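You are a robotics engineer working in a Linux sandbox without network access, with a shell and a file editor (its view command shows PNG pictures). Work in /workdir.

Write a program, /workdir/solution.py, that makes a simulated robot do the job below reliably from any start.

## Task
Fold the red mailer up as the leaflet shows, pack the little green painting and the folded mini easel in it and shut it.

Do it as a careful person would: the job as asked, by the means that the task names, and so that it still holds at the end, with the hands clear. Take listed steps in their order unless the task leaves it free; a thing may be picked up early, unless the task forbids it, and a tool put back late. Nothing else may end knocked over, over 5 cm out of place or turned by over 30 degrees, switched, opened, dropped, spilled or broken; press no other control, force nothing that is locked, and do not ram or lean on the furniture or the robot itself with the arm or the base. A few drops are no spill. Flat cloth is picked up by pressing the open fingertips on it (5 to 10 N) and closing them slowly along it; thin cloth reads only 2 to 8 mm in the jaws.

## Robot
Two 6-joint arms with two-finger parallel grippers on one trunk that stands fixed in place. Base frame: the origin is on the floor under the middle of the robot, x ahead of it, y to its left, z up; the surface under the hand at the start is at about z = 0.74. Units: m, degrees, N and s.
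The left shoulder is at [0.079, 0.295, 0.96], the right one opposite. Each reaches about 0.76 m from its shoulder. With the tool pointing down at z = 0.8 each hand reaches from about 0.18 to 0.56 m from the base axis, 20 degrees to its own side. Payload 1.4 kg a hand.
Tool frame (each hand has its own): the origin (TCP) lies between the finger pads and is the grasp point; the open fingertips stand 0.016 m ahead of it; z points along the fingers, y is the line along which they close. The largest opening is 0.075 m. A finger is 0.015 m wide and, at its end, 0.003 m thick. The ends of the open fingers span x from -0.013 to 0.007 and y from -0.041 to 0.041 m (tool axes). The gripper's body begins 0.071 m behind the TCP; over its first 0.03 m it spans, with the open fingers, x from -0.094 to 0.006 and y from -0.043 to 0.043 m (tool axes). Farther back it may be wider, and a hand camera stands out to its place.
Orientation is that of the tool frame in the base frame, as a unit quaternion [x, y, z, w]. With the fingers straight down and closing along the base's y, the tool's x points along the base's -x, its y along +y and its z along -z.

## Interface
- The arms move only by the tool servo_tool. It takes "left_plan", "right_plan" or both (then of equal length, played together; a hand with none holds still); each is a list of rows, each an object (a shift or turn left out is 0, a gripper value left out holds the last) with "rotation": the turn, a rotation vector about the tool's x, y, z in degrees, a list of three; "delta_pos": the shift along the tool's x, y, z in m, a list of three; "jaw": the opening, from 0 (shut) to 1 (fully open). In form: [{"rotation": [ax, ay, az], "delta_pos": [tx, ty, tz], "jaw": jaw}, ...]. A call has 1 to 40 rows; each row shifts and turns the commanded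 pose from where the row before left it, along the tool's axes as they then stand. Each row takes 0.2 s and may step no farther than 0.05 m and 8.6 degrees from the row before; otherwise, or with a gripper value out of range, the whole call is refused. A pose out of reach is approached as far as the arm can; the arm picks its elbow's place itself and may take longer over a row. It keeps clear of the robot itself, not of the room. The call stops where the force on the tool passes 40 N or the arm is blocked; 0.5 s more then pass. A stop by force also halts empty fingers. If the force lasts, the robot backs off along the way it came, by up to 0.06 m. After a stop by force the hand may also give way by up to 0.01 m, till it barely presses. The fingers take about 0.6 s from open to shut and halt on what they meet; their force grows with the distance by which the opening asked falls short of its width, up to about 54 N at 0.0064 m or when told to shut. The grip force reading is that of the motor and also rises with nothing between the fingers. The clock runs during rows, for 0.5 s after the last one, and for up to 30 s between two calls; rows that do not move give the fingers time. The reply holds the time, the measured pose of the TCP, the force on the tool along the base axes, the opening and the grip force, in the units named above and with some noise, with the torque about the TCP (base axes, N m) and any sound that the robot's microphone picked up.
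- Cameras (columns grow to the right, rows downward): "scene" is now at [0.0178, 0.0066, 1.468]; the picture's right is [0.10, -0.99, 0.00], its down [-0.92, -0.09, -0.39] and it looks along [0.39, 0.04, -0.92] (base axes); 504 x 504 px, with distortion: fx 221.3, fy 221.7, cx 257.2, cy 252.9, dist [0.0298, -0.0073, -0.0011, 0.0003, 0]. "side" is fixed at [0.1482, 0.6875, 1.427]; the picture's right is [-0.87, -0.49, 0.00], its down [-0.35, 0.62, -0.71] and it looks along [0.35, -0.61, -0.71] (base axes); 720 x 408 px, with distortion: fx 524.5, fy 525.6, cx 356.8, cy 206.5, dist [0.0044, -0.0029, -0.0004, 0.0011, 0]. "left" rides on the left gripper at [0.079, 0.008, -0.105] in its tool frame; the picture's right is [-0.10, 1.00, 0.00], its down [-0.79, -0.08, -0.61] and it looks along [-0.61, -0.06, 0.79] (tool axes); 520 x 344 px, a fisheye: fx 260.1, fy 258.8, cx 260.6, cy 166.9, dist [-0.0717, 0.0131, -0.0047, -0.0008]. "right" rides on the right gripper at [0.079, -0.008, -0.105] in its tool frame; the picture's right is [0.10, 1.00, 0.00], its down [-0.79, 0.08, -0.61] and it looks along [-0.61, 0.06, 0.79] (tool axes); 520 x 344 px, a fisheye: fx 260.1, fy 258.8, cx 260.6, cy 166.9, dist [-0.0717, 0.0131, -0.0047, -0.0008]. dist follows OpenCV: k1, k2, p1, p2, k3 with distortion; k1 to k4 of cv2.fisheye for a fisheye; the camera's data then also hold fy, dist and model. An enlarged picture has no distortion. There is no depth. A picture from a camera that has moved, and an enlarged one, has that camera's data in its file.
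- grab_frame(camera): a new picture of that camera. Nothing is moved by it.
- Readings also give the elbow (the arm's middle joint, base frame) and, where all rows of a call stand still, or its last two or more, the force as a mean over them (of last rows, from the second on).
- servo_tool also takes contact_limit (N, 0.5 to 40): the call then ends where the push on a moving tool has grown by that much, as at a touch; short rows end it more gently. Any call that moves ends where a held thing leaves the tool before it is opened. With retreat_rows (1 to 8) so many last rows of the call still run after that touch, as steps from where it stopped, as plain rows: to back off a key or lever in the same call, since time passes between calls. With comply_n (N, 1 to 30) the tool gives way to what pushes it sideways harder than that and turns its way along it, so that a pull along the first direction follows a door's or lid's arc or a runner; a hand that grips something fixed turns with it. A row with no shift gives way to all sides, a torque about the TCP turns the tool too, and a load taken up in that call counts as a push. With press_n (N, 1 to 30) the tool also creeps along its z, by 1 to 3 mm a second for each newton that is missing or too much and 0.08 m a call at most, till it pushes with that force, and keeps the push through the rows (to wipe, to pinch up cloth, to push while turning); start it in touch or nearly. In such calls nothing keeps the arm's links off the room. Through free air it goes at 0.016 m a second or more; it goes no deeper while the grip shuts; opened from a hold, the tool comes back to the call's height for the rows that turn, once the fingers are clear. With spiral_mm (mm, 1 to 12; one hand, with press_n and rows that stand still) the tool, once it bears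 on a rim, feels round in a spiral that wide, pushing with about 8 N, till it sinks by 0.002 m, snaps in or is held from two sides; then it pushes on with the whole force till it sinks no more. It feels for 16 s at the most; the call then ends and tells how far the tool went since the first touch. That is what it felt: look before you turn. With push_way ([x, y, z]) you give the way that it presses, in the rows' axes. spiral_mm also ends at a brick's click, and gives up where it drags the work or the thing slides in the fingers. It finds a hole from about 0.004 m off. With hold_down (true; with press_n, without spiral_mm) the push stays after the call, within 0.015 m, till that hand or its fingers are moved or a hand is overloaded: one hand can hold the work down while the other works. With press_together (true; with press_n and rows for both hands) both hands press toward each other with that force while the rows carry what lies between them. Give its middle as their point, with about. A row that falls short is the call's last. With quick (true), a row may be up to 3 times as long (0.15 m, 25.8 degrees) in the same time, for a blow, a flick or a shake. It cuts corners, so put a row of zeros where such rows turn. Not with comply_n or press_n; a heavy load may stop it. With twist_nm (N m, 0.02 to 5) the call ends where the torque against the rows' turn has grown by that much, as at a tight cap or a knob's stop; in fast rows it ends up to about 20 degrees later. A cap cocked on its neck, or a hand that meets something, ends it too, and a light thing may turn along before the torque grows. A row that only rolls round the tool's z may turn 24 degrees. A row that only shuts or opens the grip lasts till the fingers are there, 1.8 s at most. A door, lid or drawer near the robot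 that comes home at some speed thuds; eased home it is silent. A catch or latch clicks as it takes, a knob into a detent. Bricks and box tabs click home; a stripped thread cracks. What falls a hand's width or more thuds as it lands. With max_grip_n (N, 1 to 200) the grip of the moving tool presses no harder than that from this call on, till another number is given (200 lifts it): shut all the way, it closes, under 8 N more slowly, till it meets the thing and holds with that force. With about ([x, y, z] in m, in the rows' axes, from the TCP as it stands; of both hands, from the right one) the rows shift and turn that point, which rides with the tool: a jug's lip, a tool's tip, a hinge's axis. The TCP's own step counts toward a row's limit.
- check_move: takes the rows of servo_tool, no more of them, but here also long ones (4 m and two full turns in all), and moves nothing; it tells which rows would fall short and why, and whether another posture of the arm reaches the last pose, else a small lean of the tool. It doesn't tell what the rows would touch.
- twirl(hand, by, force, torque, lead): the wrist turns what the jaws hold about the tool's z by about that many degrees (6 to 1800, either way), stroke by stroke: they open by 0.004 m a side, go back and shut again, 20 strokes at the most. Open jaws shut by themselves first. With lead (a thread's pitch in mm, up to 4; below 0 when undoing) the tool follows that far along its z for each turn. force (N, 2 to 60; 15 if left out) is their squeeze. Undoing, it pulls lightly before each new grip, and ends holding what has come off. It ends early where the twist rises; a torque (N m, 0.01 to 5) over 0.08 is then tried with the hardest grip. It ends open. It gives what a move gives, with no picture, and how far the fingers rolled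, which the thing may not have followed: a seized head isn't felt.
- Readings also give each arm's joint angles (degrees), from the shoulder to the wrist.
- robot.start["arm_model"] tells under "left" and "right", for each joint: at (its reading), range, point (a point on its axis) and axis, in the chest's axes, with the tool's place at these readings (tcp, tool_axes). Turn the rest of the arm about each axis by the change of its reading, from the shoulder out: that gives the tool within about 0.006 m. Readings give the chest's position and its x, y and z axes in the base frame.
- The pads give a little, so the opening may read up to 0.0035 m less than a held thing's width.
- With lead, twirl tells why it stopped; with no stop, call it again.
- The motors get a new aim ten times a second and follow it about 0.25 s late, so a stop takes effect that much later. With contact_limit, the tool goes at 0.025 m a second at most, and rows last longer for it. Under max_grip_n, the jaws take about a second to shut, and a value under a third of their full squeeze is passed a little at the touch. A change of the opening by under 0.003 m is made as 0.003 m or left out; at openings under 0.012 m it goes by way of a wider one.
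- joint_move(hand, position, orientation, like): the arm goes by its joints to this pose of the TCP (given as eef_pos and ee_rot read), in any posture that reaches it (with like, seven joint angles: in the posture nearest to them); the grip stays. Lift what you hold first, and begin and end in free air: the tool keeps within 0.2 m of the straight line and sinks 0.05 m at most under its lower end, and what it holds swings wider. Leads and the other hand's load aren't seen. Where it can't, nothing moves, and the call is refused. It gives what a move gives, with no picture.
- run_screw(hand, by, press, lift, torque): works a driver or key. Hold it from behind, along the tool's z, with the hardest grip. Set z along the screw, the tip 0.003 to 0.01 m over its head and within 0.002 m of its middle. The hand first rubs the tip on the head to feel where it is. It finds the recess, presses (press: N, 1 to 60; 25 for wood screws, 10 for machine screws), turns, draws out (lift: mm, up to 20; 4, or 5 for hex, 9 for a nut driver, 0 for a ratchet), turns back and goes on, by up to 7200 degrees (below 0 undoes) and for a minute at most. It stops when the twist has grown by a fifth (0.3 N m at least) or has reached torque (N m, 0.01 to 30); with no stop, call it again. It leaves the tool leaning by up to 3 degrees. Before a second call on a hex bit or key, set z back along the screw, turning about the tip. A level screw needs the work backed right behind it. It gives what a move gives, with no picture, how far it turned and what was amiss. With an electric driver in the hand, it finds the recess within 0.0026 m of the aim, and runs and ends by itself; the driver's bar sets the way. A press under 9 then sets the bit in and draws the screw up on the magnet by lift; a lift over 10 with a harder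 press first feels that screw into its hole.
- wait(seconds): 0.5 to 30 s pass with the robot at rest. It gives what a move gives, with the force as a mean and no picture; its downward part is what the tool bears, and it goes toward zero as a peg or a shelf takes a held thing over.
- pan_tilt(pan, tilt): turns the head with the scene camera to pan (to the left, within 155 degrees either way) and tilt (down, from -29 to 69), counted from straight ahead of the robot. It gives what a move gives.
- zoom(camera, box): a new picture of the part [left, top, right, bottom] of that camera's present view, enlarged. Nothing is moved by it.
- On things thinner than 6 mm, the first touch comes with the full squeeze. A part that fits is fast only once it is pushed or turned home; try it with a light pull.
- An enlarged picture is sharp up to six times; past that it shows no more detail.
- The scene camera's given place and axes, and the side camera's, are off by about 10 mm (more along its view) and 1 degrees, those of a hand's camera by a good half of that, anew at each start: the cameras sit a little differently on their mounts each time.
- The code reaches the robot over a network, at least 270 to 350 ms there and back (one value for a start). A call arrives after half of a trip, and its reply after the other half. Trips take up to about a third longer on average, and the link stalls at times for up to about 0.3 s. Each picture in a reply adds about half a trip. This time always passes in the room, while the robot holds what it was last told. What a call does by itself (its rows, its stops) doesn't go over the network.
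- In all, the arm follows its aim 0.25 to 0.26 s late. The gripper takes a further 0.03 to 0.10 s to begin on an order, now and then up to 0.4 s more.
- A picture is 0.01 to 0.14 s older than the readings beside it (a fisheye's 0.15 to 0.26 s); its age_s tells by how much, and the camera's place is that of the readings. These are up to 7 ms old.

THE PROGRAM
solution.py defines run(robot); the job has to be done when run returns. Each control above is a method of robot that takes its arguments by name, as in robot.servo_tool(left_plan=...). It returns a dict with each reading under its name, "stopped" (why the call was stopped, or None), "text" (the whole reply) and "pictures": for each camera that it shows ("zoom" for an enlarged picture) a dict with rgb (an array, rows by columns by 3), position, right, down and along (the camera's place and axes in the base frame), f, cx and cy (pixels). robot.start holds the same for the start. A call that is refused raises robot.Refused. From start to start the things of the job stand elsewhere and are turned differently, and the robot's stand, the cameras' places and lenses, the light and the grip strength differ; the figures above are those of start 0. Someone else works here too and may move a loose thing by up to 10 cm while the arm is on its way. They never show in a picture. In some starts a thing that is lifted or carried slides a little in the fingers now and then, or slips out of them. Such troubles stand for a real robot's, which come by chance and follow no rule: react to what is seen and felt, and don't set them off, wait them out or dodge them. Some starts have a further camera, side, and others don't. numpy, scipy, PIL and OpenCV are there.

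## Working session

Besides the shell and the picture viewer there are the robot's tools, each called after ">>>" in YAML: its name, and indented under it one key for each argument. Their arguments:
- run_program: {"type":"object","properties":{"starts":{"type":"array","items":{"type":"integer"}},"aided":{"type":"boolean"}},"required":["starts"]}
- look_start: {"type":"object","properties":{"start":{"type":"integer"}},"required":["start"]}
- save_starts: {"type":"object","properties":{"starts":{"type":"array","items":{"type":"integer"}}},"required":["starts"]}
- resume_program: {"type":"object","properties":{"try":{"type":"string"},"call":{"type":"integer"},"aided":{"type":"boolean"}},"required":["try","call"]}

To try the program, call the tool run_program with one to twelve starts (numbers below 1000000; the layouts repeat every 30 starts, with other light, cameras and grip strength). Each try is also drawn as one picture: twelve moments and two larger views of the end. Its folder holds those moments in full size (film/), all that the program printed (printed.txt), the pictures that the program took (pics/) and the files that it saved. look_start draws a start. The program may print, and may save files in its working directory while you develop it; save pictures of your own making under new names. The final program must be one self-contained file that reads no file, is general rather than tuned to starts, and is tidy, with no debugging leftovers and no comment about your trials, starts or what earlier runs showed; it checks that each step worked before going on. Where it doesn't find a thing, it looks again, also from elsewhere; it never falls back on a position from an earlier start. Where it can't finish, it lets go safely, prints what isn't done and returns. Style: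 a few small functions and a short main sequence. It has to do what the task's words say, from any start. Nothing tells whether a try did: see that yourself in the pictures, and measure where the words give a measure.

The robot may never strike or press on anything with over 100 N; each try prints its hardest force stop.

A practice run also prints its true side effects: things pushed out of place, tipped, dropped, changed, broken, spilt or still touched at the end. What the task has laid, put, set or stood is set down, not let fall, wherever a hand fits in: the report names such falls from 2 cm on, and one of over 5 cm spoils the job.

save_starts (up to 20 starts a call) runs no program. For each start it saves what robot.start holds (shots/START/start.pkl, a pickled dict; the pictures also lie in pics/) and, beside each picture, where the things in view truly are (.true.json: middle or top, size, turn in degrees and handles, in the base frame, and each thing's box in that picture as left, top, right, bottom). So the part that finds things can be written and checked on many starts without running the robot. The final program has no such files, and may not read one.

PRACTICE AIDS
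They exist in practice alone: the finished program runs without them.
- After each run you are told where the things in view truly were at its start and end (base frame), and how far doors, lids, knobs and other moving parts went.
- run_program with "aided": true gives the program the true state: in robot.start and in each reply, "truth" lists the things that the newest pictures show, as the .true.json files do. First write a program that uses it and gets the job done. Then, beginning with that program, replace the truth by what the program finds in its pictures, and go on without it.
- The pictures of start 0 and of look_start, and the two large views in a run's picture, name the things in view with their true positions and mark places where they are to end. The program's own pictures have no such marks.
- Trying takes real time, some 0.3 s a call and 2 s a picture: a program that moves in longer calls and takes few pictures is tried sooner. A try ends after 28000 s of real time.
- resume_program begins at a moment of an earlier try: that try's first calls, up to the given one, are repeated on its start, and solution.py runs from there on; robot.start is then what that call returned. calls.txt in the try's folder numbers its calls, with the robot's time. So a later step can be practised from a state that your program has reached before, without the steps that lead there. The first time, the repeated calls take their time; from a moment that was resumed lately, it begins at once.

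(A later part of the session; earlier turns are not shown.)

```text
truly, at the start (base frame, m): red mailer middle [0.3, 0.062, 0.741], turned -66.0 degrees; little green painting middle [0.33, -0.217, 0.748], turned 172.0 degrees; red mailer inside top [0.303, 0.064, 0.743], turned -66.0 degrees; folded mini easel middle [0.509, -0.091, 0.749], turned 114.0 degrees; red mailer right inner wall middle [0.376, -0.104, 0.741], turned to 0.0 degrees (shut 90.0, open 0.0); red mailer right wall top middle [0.362, -0.075, 0.741], turned to 0.0 degrees (shut 90.0, open 0.0); red mailer right front ear middle [0.268, -0.073, 0.741], turned to -0.0 degrees (shut 90.0, open 0.0); red mailer front wall middle [0.222, 0.027, 0.741], turned to 0.0 degrees (shut 90.0, open 0.0); red mailer right outer wall middle [0.349, -0.045, 0.741], turned to -0.0 degrees (shut 90.0, open 0.0); red mailer left outer wall middle [0.251, 0.17, 0.741], turned to -0.0 degrees (shut 90.0, open 0.0); red mailer left front ear middle [0.177, 0.127, 0.741], turned to -0.0 degrees (shut 90.0, open 0.0); red mailer back wall middle [0.378, 0.098, 0.741], turned to -0.0 degrees (shut 90.0, open 0.0); red mailer left wall top middle [0.237, 0.2, 0.741], turned to 0.0 degrees (shut 90.0, open 0.0); red mailer left back ear middle [0.331, 0.197, 0.741], turned to 0.0 degrees (shut 90.0, open 0.0); red mailer left inner wall middle [0.224, 0.229, 0.741], turned to 0.0 degrees (shut 90.0, open 0.0); red mailer right back ear middle [0.422, -0.003, 0.741], turned to 0.0 degrees (shut 90.0, open 0.0)
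truly, at the end (base frame, m): red mailer middle [0.371, 0.031, 0.741], turned -84.0 degrees; little green painting middle [0.406, -0.474, 0.748], turned 60.0 degrees; red mailer inside top [0.375, 0.032, 0.743], turned -84.0 degrees; folded mini easel middle [0.408, -0.38, 0.749], turned 76.0 degrees; catch beaker middle [0.285, 0.365, 0.775], turned -90.0 degrees; thumb nut middle [0.381, 0.365, 0.757], turned -90.0 degrees; drain hopper middle [0.285, 0.59, 0.765], turned -90.0 degrees; thumb nut middle [0.433, 0.365, 0.757], turned -90.0 degrees; spacer tube middle [0.479, 0.365, 0.787], turned -90.0 degrees; peg board middle [0.455, 0.365, 0.753], turned -90.0 degrees; red mailer left inner wall middle [0.352, 0.213, 0.748], turned to 9.3 degrees (shut 90.0, open 0.0); spacer tube middle [0.529, 0.365, 0.787], turned -90.0 degrees; red mailer left wall top middle [0.355, 0.181, 0.742], turned to 0.9 degrees (shut 90.0, open 0.0); red mailer left front ear middle [0.305, 0.119, 0.778], turned to 68.4 degrees (shut 90.0, open 0.0); red mailer left outer wall middle [0.359, 0.149, 0.742], turned to 0.6 degrees (shut 90.0, open 0.0); red mailer left back ear middle [0.418, 0.123, 0.779], turned to 86.4 degrees (shut 90.0, open 0.0)
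truly, parts that move: red mailer right inner wall turns from 90 (shut) to 0 (open) degrees: 0 at the start, 0 to 121.2 on the way, 72.1 at the end; red mailer right wall top turns from 90 (shut) to 0 (open) degrees: 0 at the start, -0.1 to 65.6 on the way, 21 at the end; red mailer right front ear turns from 90 (shut) to 0 (open) degrees: -0 at the start, -0 to 172 on the way, 83.7 at the end; red mailer front wall turns from 90 (shut) to 0 (open) degrees: 0 at the start, 0 to 87.6 on the way, 50.7 at the end; red mailer right outer wall turns from 90 (shut) to 0 (open) degrees: -0 at the start, -0 to 96.4 on the way, 54.1 at the end; red mailer left outer wall turns from 90 (shut) to 0 (open) degrees: -0 at the start, -0.9 to 2.7 on the way, 0.6 at the end; red mailer left front ear turns from 90 (shut) to 0 (open) degrees: -0 at the start, -0 to 172 on the way, 68.4 at the end; red mailer back wall turns from 90 (shut) to 0 (open) degrees: -0 at the start, -0.1 to 92.4 on the way, 48.8 at the end
Trying again: the painting is not in the hand.
Trying again: stopped in row 7 (right hand): the force on the tool passed its limit at 40 N (the readings are from after the stop); the commanded pose is now the measured one.
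Trying again: the tabs of the right side wall do not click home.
Trying again: the mailer's front panel is not folded.
Trying again: stopped in row 11 (right hand): the force on the tool passed its limit at 54 N (the readings are from after the stop); the commanded pose is now the measured one.
Trying again: the mailer's front panel is not folded.
Not done: folding the mailer, packing the painting and the easel, shutting the lid, because stopped in row 11 (right hand): the force on the tool passed its limit at 42 N (the readings are from after the stop); the commanded pose is now the measured one.

start 64: the program ran to its end; ended at 1190 s after 535 calls; force stops 1, the hardest at 54 N; side effects: none; picture: runs/104_start64/film.png
truly, at the start (base frame, m): red mailer middle [0.392, 0.179, 0.741], turned -72.0 degrees; little green painting middle [0.411, -0.176, 0.748], turned -127.0 degrees; red mailer inside top [0.396, 0.18, 0.743], turned -72.0 degrees; folded mini easel middle [0.686, -0.047, 0.749], turned -78.0 degrees; red mailer front wall middle [0.31, 0.152, 0.741], turned to 0.0 degrees (shut 90.0, open 0.0); red mailer left front ear middle [0.278, 0.257, 0.741], turned to -0.0 degrees (shut 90.0, open 0.0); red mailer left outer wall middle [0.356, 0.291, 0.741], turned to -0.0 degrees (shut 90.0, open 0.0); red mailer right front ear middle [0.345, 0.048, 0.741], turned to -0.0 degrees (shut 90.0, open 0.0); red mailer left wall top middle [0.345, 0.322, 0.741], turned to 0.0 degrees (shut 90.0, open 0.0); red mailer right outer wall middle [0.428, 0.066, 0.741], turned to -0.0 degrees (shut 90.0, open 0.0); red mailer left inner wall middle [0.335, 0.353, 0.741], turned to 0.0 degrees (shut 90.0, open 0.0); red mailer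 back wall middle [0.474, 0.205, 0.741], turned to -0.0 degrees (shut 90.0, open 0.0); red mailer left back ear middle [0.439, 0.309, 0.741], turned to 0.0 degrees (shut 90.0, open 0.0); red mailer right wall top middle [0.439, 0.035, 0.741], turned to 0.0 degrees (shut 90.0, open 0.0); red mailer right back ear middle [0.506, 0.1, 0.741], turned to 0.0 degrees (shut 90.0, open 0.0); red mailer right inner wall middle [0.449, 0.004, 0.741], turned to 0.0 degrees (shut 90.0, open 0.0)
truly, at the end (base frame, m): red mailer middle [0.389, 0.062, 0.778], turned -99.0 degrees; little green painting middle [0.414, -0.476, 0.748], turned -117.0 degrees; red mailer inside top [0.393, 0.061, 0.777], turned -99.0 degrees; folded mini easel middle [0.449, -0.391, 0.749], turned -103.0 degrees; catch beaker middle [0.385, 0.465, 0.775], turned -90.0 degrees; red mailer left inner wall middle [0.421, 0.242, 0.783], turned to 8.6 degrees (shut 90.0, open 0.0); thumb nut middle [0.481, 0.465, 0.757], turned -90.0 degrees; red mailer left front ear middle [0.38, 0.161, 0.845], turned to 63.4 degrees (shut 90.0, open 0.0); red mailer left wall top middle [0.413, 0.211, 0.779], turned to 0.6 degrees (shut 90.0, open 0.0); red mailer left outer wall middle [0.408, 0.179, 0.778], turned to 0.6 degrees (shut 90.0, open 0.0); thumb nut middle [0.533, 0.465, 0.757], turned -90.0 degrees; drain hopper middle [0.385, 0.69, 0.765], turned -90.0 degrees; spacer tube middle [0.579, 0.465, 0.787], turned -90.0 degrees; peg board middle [0.555, 0.465, 0.753], turned -90.0 degrees; red mailer front wall middle [0.343, 0.069, 0.843], turned to 43.3 degrees (shut 90.0, open 0.0); red mailer left back ear middle [0.475, 0.145, 0.765], turned to 66.2 degrees (shut 90.0, open 0.0)
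truly, parts that move: red mailer front wall turns from 90 (shut) to 0 (open) degrees: 0 at the start, 0 to 87.2 on the way, 43.3 at the end; red mailer left front ear turns from 90 (shut) to 0 (open) degrees: -0 at the start, -0 to 172 on the way, 63.4 at the end; red mailer left outer wall turns from 90 (shut) to 0 (open) degrees: -0 at the start, -1.6 to 8.3 on the way, 0.6 at the end; red mailer right front ear turns from 90 (shut) to 0 (open) degrees: -0 at the start, -0 to 172 on the way, 78.6 at the end; red mailer left wall top turns from 90 (shut) to 0 (open) degrees: 0 at the start, -2.5 to 15.7 on the way, 0.6 at the end; red mailer right outer wall turns from 90 (shut) to 0 (open) degrees: -0 at the start, -0 to 95.8 on the way, 51.2 at the end; red mailer left inner wall turns from 90 (shut) to 0 (open) degrees: 0 at the start, -0.1 to 31.5 on the way, 8.6 at the end; red mailer back wall turns from 90 (shut) to 0 (open) degrees: -0 at the start, -0 to 92.4 on the way, 39.8 at the end
Trying again: forced right.
Trying again: stopped in row 11 (right hand): the force on the tool passed its limit at 54 N (the readings are from after the stop); the commanded pose is now the measured one.
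Trying again: the tabs of the right side wall do not click home.
Trying again: the mailer cannot be made out.
Not done: folding the mailer, packing the painting and the easel, shutting the lid, because the mailer cannot be made out.

start 71: the program ran to its end; ended at 1352 s after 627 calls; force stops 5, the hardest at 62 N; side effects: none; picture: runs/104_start71/film.png
truly, at the start (base frame, m): red mailer middle [0.429, 0.031, 0.741], turned -59.0 degrees; little green painting middle [0.661, -0.153, 0.748], turned -136.0 degrees; red mailer inside top [0.432, 0.033, 0.743], turned -59.0 degrees; folded mini easel middle [0.363, -0.212, 0.749], turned -133.0 degrees; red mailer left front ear middle [0.299, 0.081, 0.741], turned to -0.0 degrees (shut 90.0, open 0.0); red mailer front wall middle [0.355, -0.014, 0.741], turned to 0.0 degrees (shut 90.0, open 0.0); red mailer left outer wall middle [0.367, 0.132, 0.741], turned to -0.0 degrees (shut 90.0, open 0.0); red mailer left wall top middle [0.35, 0.16, 0.741], turned to 0.0 degrees (shut 90.0, open 0.0); red mailer left inner wall middle [0.334, 0.187, 0.741], turned to 0.0 degrees (shut 90.0, open 0.0); red mailer right front ear middle [0.413, -0.107, 0.741], turned to -0.0 degrees (shut 90.0, open 0.0); red mailer left back ear middle [0.444, 0.169, 0.741], turned to 0.0 degrees (shut 90.0, open 0.0); red mailer back wall middle [0.502, 0.075, 0.741], turned to -0.0 degrees (shut 90.0, open 0.0); red mailer right outer wall middle [0.49, -0.07, 0.741], turned to -0.0 degrees (shut 90.0, open 0.0); red mailer right wall top middle [0.507, -0.098, 0.741], turned to 0.0 degrees (shut 90.0, open 0.0); red mailer right inner wall middle [0.523, -0.126, 0.741], turned to 0.0 degrees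 (shut 90.0, open 0.0); red mailer left lid wing middle [0.524, 0.204, 0.741], turned to 0.0 degrees (shut 90.0, open 0.0)
truly, at the end (base frame, m): red mailer middle [0.398, 0.01, 0.741], turned -88.0 degrees; little green painting middle [0.415, -0.471, 0.748], turned -115.0 degrees; red mailer inside top [0.402, 0.011, 0.743], turned -88.0 degrees; folded mini easel middle [0.413, -0.388, 0.749], turned -102.0 degrees; catch beaker middle [0.385, 0.365, 0.775], turned -90.0 degrees; drain hopper middle [0.385, 0.59, 0.765], turned -90.0 degrees; thumb nut middle [0.481, 0.365, 0.757], turned -90.0 degrees; red mailer left inner wall middle [0.392, 0.193, 0.746], turned to 8.0 degrees (shut 90.0, open 0.0); thumb nut middle [0.533, 0.365, 0.757], turned -90.0 degrees; red mailer right inner wall middle [0.402, -0.127, 0.795], turned to 83.5 degrees (shut 90.0, open 0.0); red mailer right wall top middle [0.403, -0.135, 0.766], turned to 5.8 degrees (shut 90.0, open 0.0); red mailer left wall top middle [0.393, 0.161, 0.742], turned to 1.0 degrees (shut 90.0, open 0.0); spacer tube middle [0.579, 0.365, 0.787], turned -90.0 degrees; peg board middle [0.555, 0.365, 0.753], turned -90.0 degrees; red mailer left front ear middle [0.339, 0.101, 0.778], turned to 73.2 degrees (shut 90.0, open 0.0); red mailer right front ear middle [0.345, -0.077, 0.779], turned to 89.4 degrees (shut 90.0, open 0.0)
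truly, parts that move: red mailer left front ear turns from 90 (shut) to 0 (open) degrees: -0 at the start, -0 to 172 on the way, 73.2 at the end; red mailer front wall turns from 90 (shut) to 0 (open) degrees: 0 at the start, 0 to 87.5 on the way, 50.5 at the end; red mailer left outer wall turns from 90 (shut) to 0 (open) degrees: -0 at the start, -1.8 to 1.4 on the way, 0 at the end; red mailer left wall top turns from 90 (shut) to 0 (open) degrees: 0 at the start, -2 to 16.3 on the way, 1 at the end; red mailer left inner wall turns from 90 (shut) to 0 (open) degrees: 0 at the start, 0 to 30.2 on the way, 8 at the end; red mailer right front ear turns from 90 (shut) to 0 (open) degrees: -0 at the start, -0 to 172 on the way, 89.4 at the end; red mailer left back ear turns from 90 (shut) to 0 (open) degrees: 0 at the start, 0 to 172 on the way, 86.1 at the end; red mailer back wall turns from 90 (shut) to 0 (open) degrees: -0 at the start, -0 to 92.4 on the way, 48.9 at the end
Trying again: the mailer's back panel is not folded.
Trying again: the mailer's back panel is not folded.
Trying again: the mailer's front panel is not folded.
Trying again: stopped in row 3 (right hand): the force on the tool passed its limit at 62 N (the readings are from after the stop); the commanded pose is now the measured one.
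Trying again: the mailer's front panel is not folded.
Trying again: the right inner wall does not come down.
Trying again: the mailer's front panel is not folded.
Not done: folding the mailer, packing the painting and the easel, shutting the lid, because the mailer's front panel is not folded.

start 77: the program ran to its end; ended at 1349 s after 616 calls; force stops 2, the hardest at 53 N; side effects: none; picture: runs/104_start77/film.png
truly, at the start (base frame, m): red mailer middle [0.39, 0.097, 0.741], turned -169.0 degrees; little green painting middle [0.296, -0.206, 0.748], turned -31.0 degrees; red mailer inside top [0.391, 0.093, 0.743], turned -169.0 degrees; folded mini easel middle [0.437, -0.234, 0.749], turned 113.0 degrees; red mailer right front ear middle [0.267, 0.16, 0.741], turned to -0.0 degrees (shut 90.0, open 0.0); red mailer right outer wall middle [0.274, 0.075, 0.741], turned to -0.0 degrees (shut 90.0, open 0.0); red mailer front wall middle [0.374, 0.181, 0.741], turned to 0.0 degrees (shut 90.0, open 0.0); red mailer right wall top middle [0.242, 0.069, 0.741], turned to -0.0 degrees (shut 90.0, open 0.0); red mailer right inner wall middle [0.21, 0.063, 0.741], turned to -0.0 degrees (shut 90.0, open 0.0); red mailer right back ear middle [0.298, -0.007, 0.741], turned to 0.0 degrees (shut 90.0, open 0.0); red mailer back wall middle [0.406, 0.012, 0.741], turned to -0.0 degrees (shut 90.0, open 0.0); red mailer left front ear middle [0.482, 0.2, 0.741], turned to -0.0 degrees (shut 90.0, open 0.0); red mailer left outer wall middle [0.506, 0.118, 0.741], turned to -0.0 degrees (shut 90.0, open 0.0); catch beaker middle [0.335, 0.365, 0.775], turned -90.0 degrees; red mailer right lid wing middle [0.324, -0.09, 0.741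], turned to 0.0 degrees (shut 90.0, open 0.0); red mailer left back ear middle [0.514, 0.034, 0.741], turned to 0.0 degrees (shut 90.0, open 0.0)
truly, at the end (base frame, m): red mailer middle [0.37, -0.104, 0.781], turned -79.0 degrees; little green painting middle [0.424, -0.48, 0.748], turned -119.0 degrees; red mailer inside top [0.374, -0.103, 0.779], turned -79.0 degrees; folded mini easel middle [0.423, -0.382, 0.749], turned 75.0 degrees; catch beaker middle [0.335, 0.365, 0.775], turned -90.0 degrees; drain hopper middle [0.335, 0.59, 0.765], turned -90.0 degrees; thumb nut middle [0.431, 0.365, 0.757], turned -90.0 degrees; red mailer right front ear middle [0.372, -0.191, 0.848], turned to 89.6 degrees (shut 90.0, open 0.0); red mailer right wall top middle [0.427, -0.225, 0.815], turned to -3.1 degrees (shut 90.0, open 0.0); red mailer right inner wall middle [0.444, -0.21, 0.835], turned to 73.2 degrees (shut 90.0, open 0.0); red mailer right outer wall middle [0.406, -0.207, 0.797], turned to 48.8 degrees (shut 90.0, open 0.0); thumb nut middle [0.483, 0.365, 0.757], turned -90.0 degrees; spacer tube middle [0.529, 0.365, 0.787], turned -90.0 degrees; peg board middle [0.505, 0.365, 0.753], turned -90.0 degrees; red mailer front wall middle [0.331, -0.112, 0.849], turned to 46.9 degrees (shut 90.0, open 0.0); red mailer right back ear middle [0.455, -0.179, 0.766], turned to 79.2 degrees (shut 90.0, open 0.0)
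truly, parts that move: red mailer right front ear turns from 90 (shut) to 0 (open) degrees: -0 at the start, -0.1 to 172 on the way, 89.6 at the end; red mailer right outer wall turns from 90 (shut) to 0 (open) degrees: -0 at the start, -0.1 to 95.6 on the way, 48.8 at the end; red mailer front wall turns from 90 (shut) to 0 (open) degrees: 0 at the start, 0 to 87.5 on the way, 46.9 at the end; red mailer right wall top turns from 90 (shut) to 0 (open) degrees: -0 at the start, -23.1 to 61.7 on the way, -3.1 at the end; red mailer right inner wall turns from 90 (shut) to 0 (open) degrees: -0 at the start, -0 to 125.6 on the way, 73.2 at the end; red mailer right back ear turns from 90 (shut) to 0 (open) degrees: 0 at the start, 0 to 172 on the way, 79.2 at the end; red mailer back wall turns from 90 (shut) to 0 (open) degrees: -0 at the start, -0 to 92.4 on the way, 43.8 at the end; red mailer left front ear turns from 90 (shut) to 0 (open) degrees: -0 at the start, -0 to 172 on the way, 72.8 at the end
Trying again: the tabs of the right side wall do not click home.
Trying again: the mailer's front panel is not folded.
Trying again: stopped in row 11 (right hand): the force on the tool passed its limit at 53 N (the readings are from after the stop); the commanded pose is now the measured one.
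Trying again: stopped in row 11 (right hand): the force on the tool passed its limit at 48 N (the readings are from after the stop); the commanded pose is now the measured one.
Not done: folding the mailer, packing the painting and the easel, shutting the lid, because the mailer cannot be made out.

start 79: the program ran to its end; ended at 1156 s after 507 calls; force stops 1, the hardest at 40 N; side effects: sold easel was dropped, not set down; folded mini easel was let fall 5 cm into its place; picture: runs/104_start79/film.png
truly, at the start (base frame, m): red mailer middle [0.424, 0.086, 0.741], turned -69.0 degrees; little green painting middle [0.396, -0.156, 0.748], turned 66.0 degrees; red mailer inside top [0.428, 0.088, 0.743], turned -69.0 degrees; folded mini easel middle [0.658, -0.112, 0.749], turned -142.0 degrees; red mailer front wall middle [0.344, 0.056, 0.741], turned to 0.0 degrees (shut 90.0, open 0.0); red mailer left front ear middle [0.306, 0.159, 0.741], turned to -0.0 degrees (shut 90.0, open 0.0); red mailer right front ear middle [0.383, -0.046, 0.741], turned to -0.0 degrees (shut 90.0, open 0.0); red mailer left outer wall middle [0.383, 0.197, 0.741], turned to -0.0 degrees (shut 90.0, open 0.0); red mailer left wall top middle [0.371, 0.227, 0.741], turned to 0.0 degrees (shut 90.0, open 0.0); red mailer left inner wall middle [0.36, 0.258, 0.741], turned to 0.0 degrees (shut 90.0, open 0.0); red mailer right wall top middle [0.477, -0.055, 0.741], turned to 0.0 degrees (shut 90.0, open 0.0); red mailer right inner wall middle [0.488, -0.085, 0.741], turned to 0.0 degrees (shut 90.0, open 0.0); red mailer right outer wall middle [0.466, -0.024, 0.741], turned to -0.0 degrees (shut 90.0, open 0.0); red mailer back wall middle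 [0.505, 0.116, 0.741], turned to -0.0 degrees (shut 90.0, open 0.0); red mailer left back ear middle [0.465, 0.219, 0.741], turned to 0.0 degrees (shut 90.0, open 0.0); red mailer right back ear middle [0.542, 0.013, 0.741], turned to 0.0 degrees (shut 90.0, open 0.0)
truly, at the end (base frame, m): red mailer middle [0.4, 0.01, 0.741], turned -91.0 degrees; little green painting middle [0.411, -0.007, 0.751], turned 94.0 degrees; red mailer inside top [0.404, 0.01, 0.743], turned -91.0 degrees; folded mini easel middle [0.394, 0.04, 0.752], turned -91.0 degrees; catch beaker middle [0.385, 0.415, 0.775], turned -90.0 degrees; thumb nut middle [0.481, 0.415, 0.757], turned -90.0 degrees; drain hopper middle [0.385, 0.64, 0.765], turned -90.0 degrees; thumb nut middle [0.533, 0.415, 0.757], turned -90.0 degrees; spacer tube middle [0.579, 0.415, 0.787], turned -90.0 degrees; peg board middle [0.555, 0.415, 0.753], turned -90.0 degrees; red mailer left lid wing middle [0.459, 0.107, 0.856], turned to 0.3 degrees (shut 90.0, open 0.0); red mailer left wall top middle [0.401, 0.095, 0.801], turned to 81.2 degrees (shut 90.0, open 0.0); red mailer right lid wing middle [0.456, -0.09, 0.856], turned to 0.1 degrees (shut 90.0, open 0.0); red mailer left front ear middle [0.369, 0.095, 0.77], turned to 89.5 degrees (shut 90.0, open 0.0); red mailer right wall top middle [0.398, -0.075, 0.801], turned to 83.6 degrees (shut 90.0, open 0.0); red mailer left outer wall middle [0.401, 0.098, 0.771], turned to 89.6 degrees (shut 90.0, open 0.0)
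truly, parts that move: red mailer front wall turns from 90 (shut) to 0 (open) degrees: 0 at the start, 0 to 89.4 on the way, 89.4 at the end; red mailer left front ear turns from 90 (shut) to 0 (open) degrees: -0 at the start, -0 to 172 on the way, 89.5 at the end; red mailer right front ear turns from 90 (shut) to 0 (open) degrees: -0 at the start, -0 to 172 on the way, 89.5 at the end; red mailer left outer wall turns from 90 (shut) to 0 (open) degrees: -0 at the start, -0 to 90.5 on the way, 89.6 at the end; red mailer left wall top turns from 90 (shut) to 0 (open) degrees: 0 at the start, -0.1 to 98.8 on the way, 81.2 at the end; red mailer left inner wall turns from 90 (shut) to 0 (open) degrees: 0 at the start, 0 to 110 on the way, 98.1 at the end; red mailer right wall top turns from 90 (shut) to 0 (open) degrees: 0 at the start, -0.1 to 97.3 on the way, 83.6 at the end; red mailer right inner wall turns from 90 (shut) to 0 (open) degrees: 0 at the start, 0 to 108.7 on the way, 95.7 at the end
Trying again: the mailer's back panel is not folded.
Trying again: forced left.
Trying again: a hand cannot get where it should.
Trying again: the easel is not in the hand.
Trying again: the easel is not in the hand.
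Trying again: the easel is not in the hand.
Not done: packing the painting and the easel, shutting the lid, because the easel is not in the hand.

start 83: the program ran to its end; ended at 1237 s after 552 calls; force stops 0; side effects: none; picture: runs/104_start83/film.png
truly, at the start (base frame, m): red mailer middle [0.477, 0.085, 0.741], turned 20.0 degrees; little green painting middle [0.408, -0.145, 0.748], turned -145.0 degrees; red mailer inside top [0.476, 0.089, 0.743], turned 20.0 degrees; folded mini easel middle [0.538, -0.124, 0.749], turned -174.0 degrees; red mailer left back ear middle [0.345, 0.128, 0.741], turned to 0.0 degrees (shut 90.0, open 0.0); red mailer left lid wing middle [0.327, 0.214, 0.741], turned to 0.0 degrees (shut 90.0, open 0.0); red mailer left wall top middle [0.335, 0.035, 0.741], turned to 0.0 degrees (shut 90.0, open 0.0); red mailer left inner wall middle [0.304, 0.024, 0.741], turned to 0.0 degrees (shut 90.0, open 0.0); red mailer left outer wall middle [0.366, 0.046, 0.741], turned to -0.0 degrees (shut 90.0, open 0.0); red mailer back wall middle [0.448, 0.166, 0.741], turned to -0.0 degrees (shut 90.0, open 0.0); red mailer lid middle [0.42, 0.246, 0.741], turned to -0.0 degrees (shut 90.0, open 0.0); red mailer tuck flap middle [0.393, 0.322, 0.741], turned to -0.0 degrees (shut 90.0, open 0.0); red mailer left front ear middle [0.402, -0.031, 0.741], turned to -0.0 degrees (shut 90.0, open 0.0); red mailer front wall middle [0.506, 0.004, 0.741], turned to 0.0 degrees (shut 90.0, open 0.0); red mailer right lid wing middle [0.513, 0.28, 0.741], turned to 0.0 degrees (shut 90.0, open 0.0); red mailer right back ear middle [0.552, 0.202, 0.741], turned to 0.0 degrees (shut 90.0, open 0.0)
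truly, at the end (base frame, m): red mailer middle [0.394, 0.004, 0.741], turned -90.0 degrees; little green painting middle [0.394, -0.033, 0.751], turned -89.0 degrees; red mailer inside top [0.398, 0.004, 0.743], turned -90.0 degrees; folded mini easel middle [0.392, 0.031, 0.752], turned 91.0 degrees; catch beaker middle [0.335, 0.465, 0.775], turned -90.0 degrees; thumb nut middle [0.431, 0.465, 0.757], turned -90.0 degrees; thumb nut middle [0.483, 0.465, 0.757], turned -90.0 degrees; spacer tube middle [0.529, 0.465, 0.787], turned -90.0 degrees; peg board middle [0.505, 0.465, 0.753], turned -90.0 degrees; drain hopper middle [0.335, 0.69, 0.765], turned -90.0 degrees; spacer tube middle [0.579, 0.465, 0.787], turned -90.0 degrees; red mailer left wall top middle [0.394, 0.09, 0.801], turned to 80.5 degrees (shut 90.0, open 0.0); red mailer left front ear middle [0.362, 0.089, 0.77], turned to 89.5 degrees (shut 90.0, open 0.0); red mailer right wall top middle [0.395, -0.081, 0.801], turned to 89.4 degrees (shut 90.0, open 0.0); red mailer left outer wall middle [0.394, 0.093, 0.771], turned to 89.6 degrees (shut 90.0, open 0.0); red mailer right front ear middle [0.363, -0.081, 0.77], turned to 89.5 degrees (shut 90.0, open 0.0)
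truly, parts that move: red mailer left back ear turns from 90 (shut) to 0 (open) degrees: 0 at the start, 0 to 172 on the way, 89.5 at the end; red mailer left lid wing turns from 90 (shut) to 0 (open) degrees: 0 at the start, -1.5 to 172 on the way, 103.2 at the end; red mailer left wall top turns from 90 (shut) to 0 (open) degrees: 0 at the start, -0.5 to 98 on the way, 80.5 at the end; red mailer left inner wall turns from 90 (shut) to 0 (open) degrees: 0 at the start, 0 to 110.6 on the way, 98.7 at the end; red mailer left outer wall turns from 90 (shut) to 0 (open) degrees: -0 at the start, -0 to 90.5 on the way, 89.6 at the end; red mailer back wall turns from 90 (shut) to 0 (open) degrees: -0 at the start, -0.1 to 91.3 on the way, 90.9 at the end; red mailer lid turns from 90 (shut) to 0 (open) degrees: -0 at the start, -8.6 to 91.5 on the way, 91.5 at the end; red mailer tuck flap turns from 90 (shut) to 0 (open) degrees: -0 at the start, -0.8 to 115.7 on the way, 88.1 at the end

start 74: the program ran to its end; ended at 1234 s after 544 calls; force stops 1, the hardest at 46 N; side effects: drainer nut tipped; drainer nut was pushed out of place; picture: runs/104_start74/film.png
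truly, at the start (base frame, m): red mailer middle [0.397, 0.016, 0.741], turned -98.0 degrees; little green painting middle [0.405, -0.271, 0.748], turned 179.0 degrees; red mailer inside top [0.401, 0.016, 0.743], turned -98.0 degrees; folded mini easel middle [0.51, -0.235, 0.749], turned -61.0 degrees; red mailer front wall middle [0.312, 0.029, 0.741], turned to 0.0 degrees (shut 90.0, open 0.0); red mailer left front ear middle [0.329, 0.137, 0.741], turned to -0.0 degrees (shut 90.0, open 0.0); red mailer right inner wall middle [0.37, -0.165, 0.741], turned to 0.0 degrees (shut 90.0, open 0.0); red mailer left outer wall middle [0.414, 0.133, 0.741], turned to -0.0 degrees (shut 90.0, open 0.0); red mailer right wall top middle [0.375, -0.133, 0.741], turned to 0.0 degrees (shut 90.0, open 0.0); red mailer left wall top middle [0.419, 0.166, 0.741], turned to 0.0 degrees (shut 90.0, open 0.0); red mailer right outer wall middle [0.38, -0.1, 0.741], turned to -0.0 degrees (shut 90.0, open 0.0); red mailer left inner wall middle [0.423, 0.198, 0.741], turned to 0.0 degrees (shut 90.0, open 0.0); red mailer right front ear middle [0.297, -0.08, 0.741], turned to -0.0 degrees (shut 90.0, open 0.0); red mailer back wall middle [0.482, 0.004, 0.741], turned to -0.0 degrees (shut 90.0, open 0.0); red mailer left back ear middle [0.496, 0.113, 0.741], turned to 0.0 degrees (shut 90.0, open 0.0); red mailer right back ear middle [0.465, -0.104, 0.741], turned to 0.0 degrees (shut 90.0, open 0.0)
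truly, at the end (base frame, m): red mailer middle [0.381, 0.01, 0.741], turned -79.0 degrees; little green painting middle [0.422, -0.471, 0.748], turned 64.0 degrees; red mailer inside top [0.385, 0.01, 0.743], turned -79.0 degrees; folded mini easel middle [0.418, -0.386, 0.749], turned -103.0 degrees; catch beaker middle [0.319, 0.351, 0.775], turned -83.0 degrees; drain hopper middle [0.335, 0.54, 0.765], turned -90.0 degrees; thumb nut middle [0.429, 0.347, 0.753], turned -90.0 degrees; thumb nut middle [0.483, 0.315, 0.757], turned -90.0 degrees; red mailer left inner wall middle [0.346, 0.189, 0.748], turned to 10.0 degrees (shut 90.0, open 0.0); spacer tube middle [0.529, 0.315, 0.787], turned -90.0 degrees; peg board middle [0.505, 0.315, 0.753], turned -90.0 degrees; red mailer right inner wall middle [0.408, -0.126, 0.797], turned to 59.5 degrees (shut 90.0, open 0.0); red mailer left wall top middle [0.352, 0.158, 0.742], turned to 2.2 degrees (shut 90.0, open 0.0); red mailer right wall top middle [0.409, -0.133, 0.767], turned to 25.8 degrees (shut 90.0, open 0.0); spacer tube middle [0.579, 0.315, 0.787], turned -90.0 degrees; red mailer right front ear middle [0.344, -0.085, 0.779], turned to 89.2 degrees (shut 90.0, open 0.0)
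truly, parts that move: red mailer front wall turns from 90 (shut) to 0 (open) degrees: 0 at the start, 0 to 91.9 on the way, 51.8 at the end; red mailer left front ear turns from 90 (shut) to 0 (open) degrees: -0 at the start, -0 to 172 on the way, 78.3 at the end; red mailer right inner wall turns from 90 (shut) to 0 (open) degrees: 0 at the start, 0 to 114.1 on the way, 59.5 at the end; red mailer left outer wall turns from 90 (shut) to 0 (open) degrees: -0 at the start, -0.5 to 4.5 on the way, 0.2 at the end; red mailer right wall top turns from 90 (shut) to 0 (open) degrees: 0 at the start, 0 to 58.7 on the way, 25.8 at the end; red mailer left wall top turns from 90 (shut) to 0 (open) degrees: 0 at the start, 0 to 17.3 on the way, 2.2 at the end; red mailer right outer wall turns from 90 (shut) to 0 (open) degrees: -0 at the start, -0 to 90.5 on the way, 23.2 at the end; red mailer left inner wall turns from 90 (shut) to 0 (open) degrees: 0 at the start, 0 to 28.6 on the way, 10 at the end
Trying again: the mailer's front panel is not folded.
Trying again: stopped in row 2 (right hand): the force on the tool passed its limit at 46 N (the readings are from after the stop); the commanded pose is now the measured one.
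Trying again: the right inner wall does not come down.
Trying again: the right inner wall does not come down.
Not done: folding the mailer, packing the painting and the easel, shutting the lid, because the mailer's front panel is not folded.
```

```bash
cd /workdir; for s in 65 69 70 81 86 61 64 71 77 79 83 74; do echo == $s; awk '/fold_first_side/{f=1} f{print} f&&/Trying|slide_tray/{exit}' runs/104_start$s/log.txt | sed 's/ease_walls/ew/; s/| g .*//; s/off //g; s/ f\[[^]]*\] g7[0-9.]*//' | grep -v "fold_first_side"| head -7 | cut -c1-150; done
```

```text
== 65
34.73 41.01 0.25 #23 ew 1 0 y0  back=87  
   raised front=81 back=87 rfe=91 rbe=91 ro=81 rt=8 ri=16 lfe=83 lbe=93 lt=4 | R[-3 -2 -1] f[0 0 -2] g49.8 L[2 -3 -7]
   rolled ro=90 rt=69 ri=111 lfe=79 | R[-1 4 -2] f[-1 3 -1] g8.4 L[2 -3 -7]
   stroke front=82 | R[-1 1 -4] f[0 0 17] g9.2 L[2 -3 -8]
   stroke back=86 | R[-1 -1 -6] f[-1 1 8] g9.4 L[2 -3 -8]
   stroke back=85 | R[0 -2 -6] f[0 1 8] g9.4 L[1 -3 -7]
   stroke rt=65 ri=115 | R[1 -3 -3] f[1 -4 26] g8.5 L[1 -2 -8]
== 69
46.76 44.55 24.44 -7.44 #21 ew -0 0 y0  back=91 lbe=85  lbe:85/103 
#22 ew 0 -0 y-0    lbe:84/107 
#23 ew -0 0 y-0    lbe:86/110 
   raised front=78 back=89 rfe=90 rbe=91 ro=83 rt=8 ri=15 lfe=80 lbe=113 | R[-5 -1 0] f[1 -2 1] g49.8 L[1 -6 -7]
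   rolled front=80 ro=90 rt=57 ri=123 | R[-2 3 0] f[-4 3 -2] g8.5 L[1 -6 -7]
   stroke front=81 lfe=75 | R[0 1 -2] f[-1 -1 17] g8.4 L[1 -6 -7]
   stroke rt=60 ri=120 | R[0 -1 0] f[0 -4 27] g8.5 L[1 -6 -8]
== 70
36.7 37.7 -2.89 #20 ew -0 0 y0  back=85  
#21 ew -0 -0 y0    
   raised front=83 back=88 rfe=91 ro=77 rt=9 ri=17 lfe=91 lbe=92 | R[-2 -2 0] f[1 0 -2] g50.2 L[4 -3 -8]
   rolled back=87 rbe=90 ro=90 rt=70 ri=110 lfe=86 | R[-5 7 3] f[-6 5 0] g8.5 L[4 -3 -8]
Trying again: forced right.
== 81
35.41 36.03 3.74 #23 ew 0 1 y-0  back=88  
   raised front=51 back=92 rfe=91 rbe=91 ro=78 rt=8 ri=15 lfe=75 lbe=97 lt=4 | R[-4 -1 2] f[1 -1 -2] g49.7 L[3 -7 -8]
   >> stopped in row 3 (right hand): the force on the tool passed its limit at 48 N (the readings are from after the stop); the commanded pose is now 
Trying again: stopped in row 3 (right hand): the force on the tool passed its limit at 48 N (the readings are from after the stop); the commanded pose
== 86
39.36 37.59 -3.99 #26 ew 0 1 y0  back=88  
   raised front=86 back=90 rfe=91 ro=82 rt=8 ri=17 lfe=91 lbe=88 | R[-4 -2 0] f[0 -1 -1] g49.7 L[3 -7 -8]
   rolled front=82 rbe=90 ro=90 rt=68 ri=112 lbe=92 | R[-3 4 0] f[-4 1 -3] g8.5 L[3 -7 -8]
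   stroke rt=72 ri=109 | R[-3 1 -2] f[0 -2 13] g9.4 L[3 -7 -9]
   stroke  | R[-3 -1 -5] f[-1 0 8] g9.5 L[3 -7 -9]
   stroke rt=77 ri=103 lfe=86 | R[-2 -1 -5] f[0 1 9] g9.5 L[2 -7 -8]
   stroke rt=80 ri=100 | R[-2 -3 -5] f[0 0 14] g9.5 L[2 -7 -9]
== 61
35.54 37.56 12.84 -25.22 #21 ew 1 1 y-0  back=92 li=5  
#22 ew -0 0 y-0    
   raised front=80 back=91 rfe=91 ro=80 rt=8 ri=18 lfe=81 lbe=103 | R[-4 -1 2] f[1 0 0] g49.6 L[0 -7 -6]
   rolled front=82 rbe=90 ro=90 rt=65 ri=114 lfe=76 | R[-1 4 2] f[-2 2 -1] g8.4 L[0 -8 -7]
   stroke  | R[0 2 -1] f[-1 0 13] g9.3 L[0 -8 -7]
   stroke rt=62 ri=118 | R[0 1 -1] f[0 -1 14] g9.3 L[0 -9 -7]
   stroke  | R[0 1 -1] f[-1 -2 14] g9.3 L[-1 -9 -7]
== 64
40.55 35.75 -6.65 #19 ew 0 0 y-0  back=87  
   raised front=84 back=88 rfe=91 rbe=91 ro=81 rt=7 ri=17 lfe=86 lbe=94 | R[-3 -3 -1] f[1 -1 -1] g50.1 L[4 -3 -7]
   rolled front=82 ro=90 rt=69 ri=111 lfe=83 | R[-2 2 0] f[-3 4 0] g8.6 L[4 -3 -7]
Trying again: forced right.
== 71
37.95 36.6 0.93 #24 ew 0 0 y0  back=84 rbe=83  
#25 ew 0 0 y0    
   raised front=50 back=91 rfe=91 rbe=91 ro=78 rt=8 ri=19 lfe=76 lbe=93 | R[-2 -2 -1] f[2 -1 -1] g49.9 L[4 -2 -7]
   >> stopped in row 3 (right hand): the force on the tool passed its limit at 62 N (the readings are from after the stop); the commanded pose is now 
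Trying again: stopped in row 3 (right hand): the force on the tool passed its limit at 62 N (the readings are from after the stop); the commanded pose
== 77
34.63 34.77 -9.06 #21 ew 1 1 y0  back=85  
#22 ew -0 -0 y-0    
   raised front=74 back=91 rfe=91 ro=78 rt=8 ri=18 lfe=81 lbe=99 | R[-4 -1 1] f[1 -1 1] g50.2 L[5 -4 -6]
   >> stopped in row 4 (right hand): the held thing left the tool; the commanded pose is now the measured onet: 755.6
   rolled front=76 rbe=90 ro=90 rt=55 ri=123 | R[-5 9 5] f[-2 1 6] g9.6 L[1 -13 -9]
   stroke front=80 | R[-5 6 -3] f[-1 1 9] g11.9 L[1 -13 -9]
   stroke front=81 rt=60 ri=120 | R[-2 1 -6] f[-1 0 9] g9.3 L[-1 -14 -9]
== 79
38.67 34.78 5.47 -38.2 #20 ew 0 -0 y-0  back=87  rbe:75/91 
   raised front=86 back=87 rfe=91 ro=80 rt=7 ri=16 lfe=90 lbe=98 | R[-4 -2 -1] f[1 0 -2] g49.9 L[2 -3 -7]
   rolled rbe=90 ro=90 rt=71 ri=109 | R[-4 4 0] f[-6 4 -4] g8.5 L[1 -3 -7]
   >> heard: click, click
   stroke rt=80 ri=100 | R[-3 2 -2] f[-1 -2 15] g9.4 L[1 -3 -7]
#21 slide_tray -3 -3 y0  lbe=85  lfe:95/73 
== 83
43.78 38.99 9.72 -37.5 #30 ew 0 1 y0  back=86  
   raised front=87 back=86 rfe=91 rbe=91 ro=81 rt=7 ri=16 lfe=90 lbe=93 lo=3 | R[-5 -1 1] f[1 -1 -1] g49.8 L[4 -3 -7]
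   rolled front=85 back=88 ro=90 rt=74 ri=106 | R[-1 4 2] f[-1 0 -1] g8.5 L[3 -4 -8]
   >> heard: click, click
   stroke rt=81 ri=99 lfe=86 | R[-1 1 -4] f[-1 1 7] g9.4 L[3 -4 -8]
#31 slide_tray -6 1 y-1 * rfe=98 lbe=77  ERR 1 3 y-0 t1 lfe:94/71 
== 74
41.05 35.99 14.44 -27.51 #17 ew -0 -0 y-0  back=89  
#18 ew 0 -1 y0  front=64 rfe=86 lbe=97  front:64/92 
Trying again: the mailer's front panel is not folded.
```

```bash
cd /workdir && grep -o -E "(front|back)( wall)?[=: ]+(9[4-9]|1[0-9][0-9])(\.[0-9])?" runs/*/printed.txt | sort | uniq -c | sort -k2 | head -30; ls; ls *.md notes* 2>/dev/null; grep -A12 "raised" runs/104_start86/log.txt | sed -n '5,10p' | cut -c1-140
```

```text
      2 runs/099_start38/printed.txt:back:94
      1 runs/099_start38/printed.txt:back:96
      1 runs/099_start38/printed.txt:front:95
      1 runs/099_start38/printed.txt:front=95
an1.py
an2.py
an3.py
an4.py
an5.py
an6.py
dev
flt
geo.py
last
mk
mk2
mont.py
pics
px
pz
runs
shots
solution.py
src
st
start0
summ.py
sv
tmp
   stroke rt=77 ri=103 lfe=86 | R[-2 -1 -5] f[0 1 9] g9.5 L[2 -7 -8] f[1 -3 20] g73.6
   stroke rt=80 ri=100 | R[-2 -3 -5] f[0 0 14] g9.5 L[2 -7 -9] f[0 -3 18] g73.8
   stroke front=85 lfe=81 lbe=87 | R[-3 -3 -6] f[-1 0 7] g9.5 L[4 -4 -9] f[-3 4 13] g73.6
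   stroke  | R[-3 -2 -6] f[-1 -1 14] g9.4 L[5 -5 -9] f[-2 2 15] g73.6
Trying again: the tabs of the right side wall do not click home.
#27 attempt -5 -3 y1  front=64 lfe=87 lbe=79 li=15  front:64/87 | g 75 74 f 26 22
```

```bash
cd /workdir && grep -l -E "front|back" runs/0[0-3]*/printed.txt | head -40 | while read f; do m=$(grep -o -E "(front|back|fw|bw|F|B)( wall)?['\"]?[=: ]+-?[0-9.]+" $f | sed -E 's/[^a-zA-Z0-9.-]+/ /g' | awk '{if($NF>m[$1])m[$1]=$NF} END{for(k in m)printf "%s:%s ",k,m[k]}'); echo $f $m; done | cut -c1-100 | head -40; tail -5 runs/010*/printed.txt | cut -c1-200
```

```text
runs/010_start14/printed.txt
runs/019_start14/printed.txt
runs/020_start14/printed.txt
runs/025_start14/printed.txt
runs/026_start14/printed.txt
runs/026_start44/printed.txt
runs/026_start74/printed.txt
runs/029_start14/printed.txt
runs/031_start14/printed.txt fw:98
runs/033_start14/printed.txt
runs/034_start14/printed.txt
runs/036_start14/printed.txt front:340.5 back:82
runs/037_start14/printed.txt front:369.2 back:83
runs/038_start14/printed.txt front:369.2 back:91
runs/039_start14/printed.txt front:89 back:91
    g=Rig1(robot)
  File "solution.py", line 184, in __init__
    s.__dict__.update(pickle.load(open(s.key(),'rb')))
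                                  ~~~~^^^^^^^^^^^^^^
FileNotFoundError: [Errno 2] No such file or directory: '/workdir/tmp/st_58.0_0.3014.pkl'
```

```bash
cd /workdir && for r in 019 020 025 026 029 031 033 034; do echo "== $r"; grep -i -E "front|back|fw" runs/${r}_start14/printed.txt | cut -c1-130 | awk 'NR%3==1' | head -5; done; grep -n "range\|limit" dev/sim.py | cut -c1-260 | head
```

```text
== 019
Traceback (most recent call last):
== 020
Traceback (most recent call last):
== 025
right front ear {'tilt': 0, 'N': 3, 'down': 7, 'follow': 0, 'step': 0.008, 'lean': 0} z0 -0.6 pre [134.2 -77.3  -0. ]  7(-0.2) 0(1
left back ear {'tilt': -20, 'N': 6, 'down': 7, 'follow': 0, 'step': 0.008, 'lean': 0.1} z0 -0.7 pre [-131.5   78.1   -1. ]  3(0.4)
== 026
right front ear {'tilt': -8, 'N': 6, 'down': 7, 'follow': 0.5, 'step': 0.008, 'lean': 0} z0 -0.1 pre [133.9 -77.6  -0.4]  12(-1.9)
left back ear {'tilt': 0, 'N': 6, 'down': 7, 'follow': 0.5, 'step': 0.008, 'lean': 0.3} z0 -0.1 pre [-136.8   72.2   -0. ]  8(0.4)
== 029
back [ 48.8 -89.8  34.8] [1.2, 0.7, -0.4] box -1 -0 yaw 0 tilt 0 
85 {'': (0, 2), 'front wall': (0.0, 2), 'right front ear': (0.0, 2), 'right outer wall': (0.0, 2), 'right wall top': (-0.0, 2), 'l
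125 {'': (0, 2), 'front wall': (0.0, 2), 'right front ear': (0.0, 2), 'right outer wall': (0.0, 2), 'right wall top': (-0.0, 2), '
== 031
arc [ 38.5 -75.1  35.9] [-3.4, -2.1, -0.4] box 0 0 yaw 0 tilt 0 fw=4 low=1
rel [  51.  -131.    16.1] [1.0, 1.4, -0.8] box 0 0 yaw 0 tilt 0 fw=23
grip [ 36.  -51.8  42.1] [-2.6, -1.5, 9.2] box 14 31 yaw 0 tilt 0 fw=57 lbe=1
105 {'': (12, 38), 'front wall': (74.9, 79), 'right front ear': (-0.0, 78), 'right outer wall': (0.1, 38), 'right wall top': (-0.0
== 033
Traceback (most recent call last):
== 034
arc | box 0 0 y0 t0 | front? flap? rbe=53 lfe? li? | R[-5 -7  2] f[ 6 -3  4] g0.0 L[-2 -7 -5] f[ 3  0 21] g0.0
23:            R=axes(np.subtract(b,a),[.3,.5,.1]);t=np.arange(0,360,36);c=np.c_[cos(t),sin(t),0*t]@R.T*r;return np.vstack([c+a,c+b])
30:            for i in range(6):
40:                X+=f'<body gravcomp="1"><joint name="{h}{n}" type="slide" axis="0 {k} 0" range="0 .0375" damping="400" armature="5"/>'+''.join(mesh(f'{H}.{n}{i}',V*[1,k,1],c,(60,70,110) if k>0 else (70,70,70)) for i,V in enumerate(finger_parts()))+'</body>'
41:            act+=f'<position joint="{h}a" kp="34000" forcerange="-108 108"/>';eq+=f'<joint joint1="{h}a" joint2="{h}b" solref=".004 1" solimp=".99 .999 .001"/>'
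48:                x=f'<body name="{n}"><joint name="{n}" pos="{S(np.r_[p.pivot,CARD/2]/1000)}" axis="{p.outward[1]} {-p.outward[0]} 0" range="0 {LIMIT[n.split()[-1]]}" damping="{LEN[n.split()[-1]]*3e-5}" armature="2e-5" stiffness="1" solreflimit=".004 1"/>'+x
76:        for i in range(n):
91:            q=a.zero+np.degrees([s.d.joint(f'{h}{i}').qpos[0] for i in range(6)]);T,A,P=a.chain(q)
105:        for k in range(max(map(len,plans.values()))):
109:                if max_grip_n: s.m.actuator_forcerange[i+6]=np.array([-2,2])*min(54,max_grip_n)
112:                mg=np.minimum(s.qc[h]-a.limits[0],a.limits[1]-s.qc[h])
```

```bash
cd /workdir && sed -n 1,9p dev/sim.py | cut -c1-250; sed -n 70,88p dev/sim.py | cut -c1-250; grep -n "fw=" runs/031_start14/printed.txt | cut -c1-120 | tail -12; cat tmp/f.py | head -30
```

```text
"""Own rough physics model with the robot's interface."""
import re, mujoco, pickle, numpy as np, cv2, copy, collections
from scipy.spatial import ConvexHull
import glob
for f in sorted(glob.glob('/workdir/src/*.py'))+['/workdir/dev/harness.py']: exec(compile(open(f).read(),f,'exec'))
np.set_printoptions(precision=1,suppress=True,linewidth=200)
def S(a): return ' '.join('%.6g'%x for x in np.ravel(a))
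LIMIT={'front':95,'back':95,'lid':120,'flap':175,'ear':172,'wing':175,'outer':95,'top':100,'inner':125}
LEN={'front':170,'back':170,'lid':155,'flap':145,'ear':54,'wing':101,'outer':113,'top':107,'inner':107}
        s.rest=r=np.minimum(r,(th+6.9)/(1-.6*.77))
        s.m.jnt_stiffness[s.jid]=s.My/np.radians(11.5+.77*r);s.m.qpos_spring[s.qa]=np.radians(r)
    def body(s,n): b=s.d.body(n);return pose(b.xmat.reshape(3,3),b.xpos*1000)
    def angles(s): return dict(zip(CREASES,np.degrees(s.d.qpos[s.qa])))
    def advance(s,T,target=None):
        d,m=s.d,s.m;a=d.ctrl.copy();n=int(round(T/.01));f=np.zeros(6)
        for i in range(n):
            if target is not None: d.ctrl[:]=a+(target-a)*(i+1)/n
            s.creases();mujoco.mj_step(m,d,5)
            if i%5==4:
                acc=collections.defaultdict(float)
                for j,(g1,g2) in enumerate(d.contact.geom):
                    if m.geom_priority[g1] or m.geom_priority[g2]:
                        mujoco.mj_contactForce(m,d,j,f);acc['|'.join(sorted([m.geom(g1).name,m.geom(g2).name]))]+=np.linalg.norm(f[:3])
                for k,v in acc.items(): s.touch[k]=max(s.touch.get(k,0),v)
                for side,k in (('right',1),('left',-1)):
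                    e=m.eq(side).id
                    if not d.eq_active[e] and np.linalg.norm(apply(inverse(s.body('base'))@s.body(side+' inner'),[k*213,0,1.4])-[k*81.4,0,1.4])<2: d.eq_active[e]=1;s.sounds.append('click')
    def reply(s):
4:arc [ 38.5 -75.1  35.9] [-3.4, -2.1, -0.4] box 0 0 yaw 0 tilt 0 fw=4 low=1
5:pre [  47.3 -113.     0.6] [-8.4, 1.5, 4.3] box 0 0 yaw 0 tilt 0 fw=4 low=1
7:arc [ 47.2 -93.9  42.8] [-7.7, -3.4, 0.3] box 0 0 yaw 0 tilt 0 fw=51
8:rel [  51.  -131.    16.1] [1.0, 1.4, -0.8] box 0 0 yaw 0 tilt 0 fw=23
9:in [ 57.5 -32.6  24.4] [-6.8, -1.9, 3.9] box 6 14 yaw 8 tilt 0 fw=98 lbe=1 llw=1
10:back [ 48.4 -89.6  34.6] [1.8, 1.7, -0.5] box 6 14 yaw 9 tilt 0 fw=49 lbe=1 llw=1
11:grip [ 36.  -51.8  42.1] [-2.6, -1.5, 9.2] box 14 31 yaw 0 tilt 0 fw=57 lbe=1
import sys
exec(open('dev/sim.py').read())
def look(rig,e=()): true_look(rig)
def check_shut(rig): pass
def mk(seed=0,err=0,my=1.,verbose=True,box=(395,10,-91),**ang):
    A={n:90. for n in CREASES if n.split()[-1] not in('lid','flap','wing')};A.update({k.replace('_',' '):v for k,v in ang.items()})
    s=Sim(box,A,seed,err,my,items=False,verbose=verbose);rig=Rig(s);look(rig);park(rig,*rig.arms);rise(rig,*rig.arms);return s,rig
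def trace(rig):
    p=rig.play
    def g(*a,**k): p(*a,**k);note(rig,sys._getframe(2).f_code.co_name+'*')
    rig.play=g
if __name__=='__main__' and len(sys.argv)>1: exec(sys.argv[1])
```

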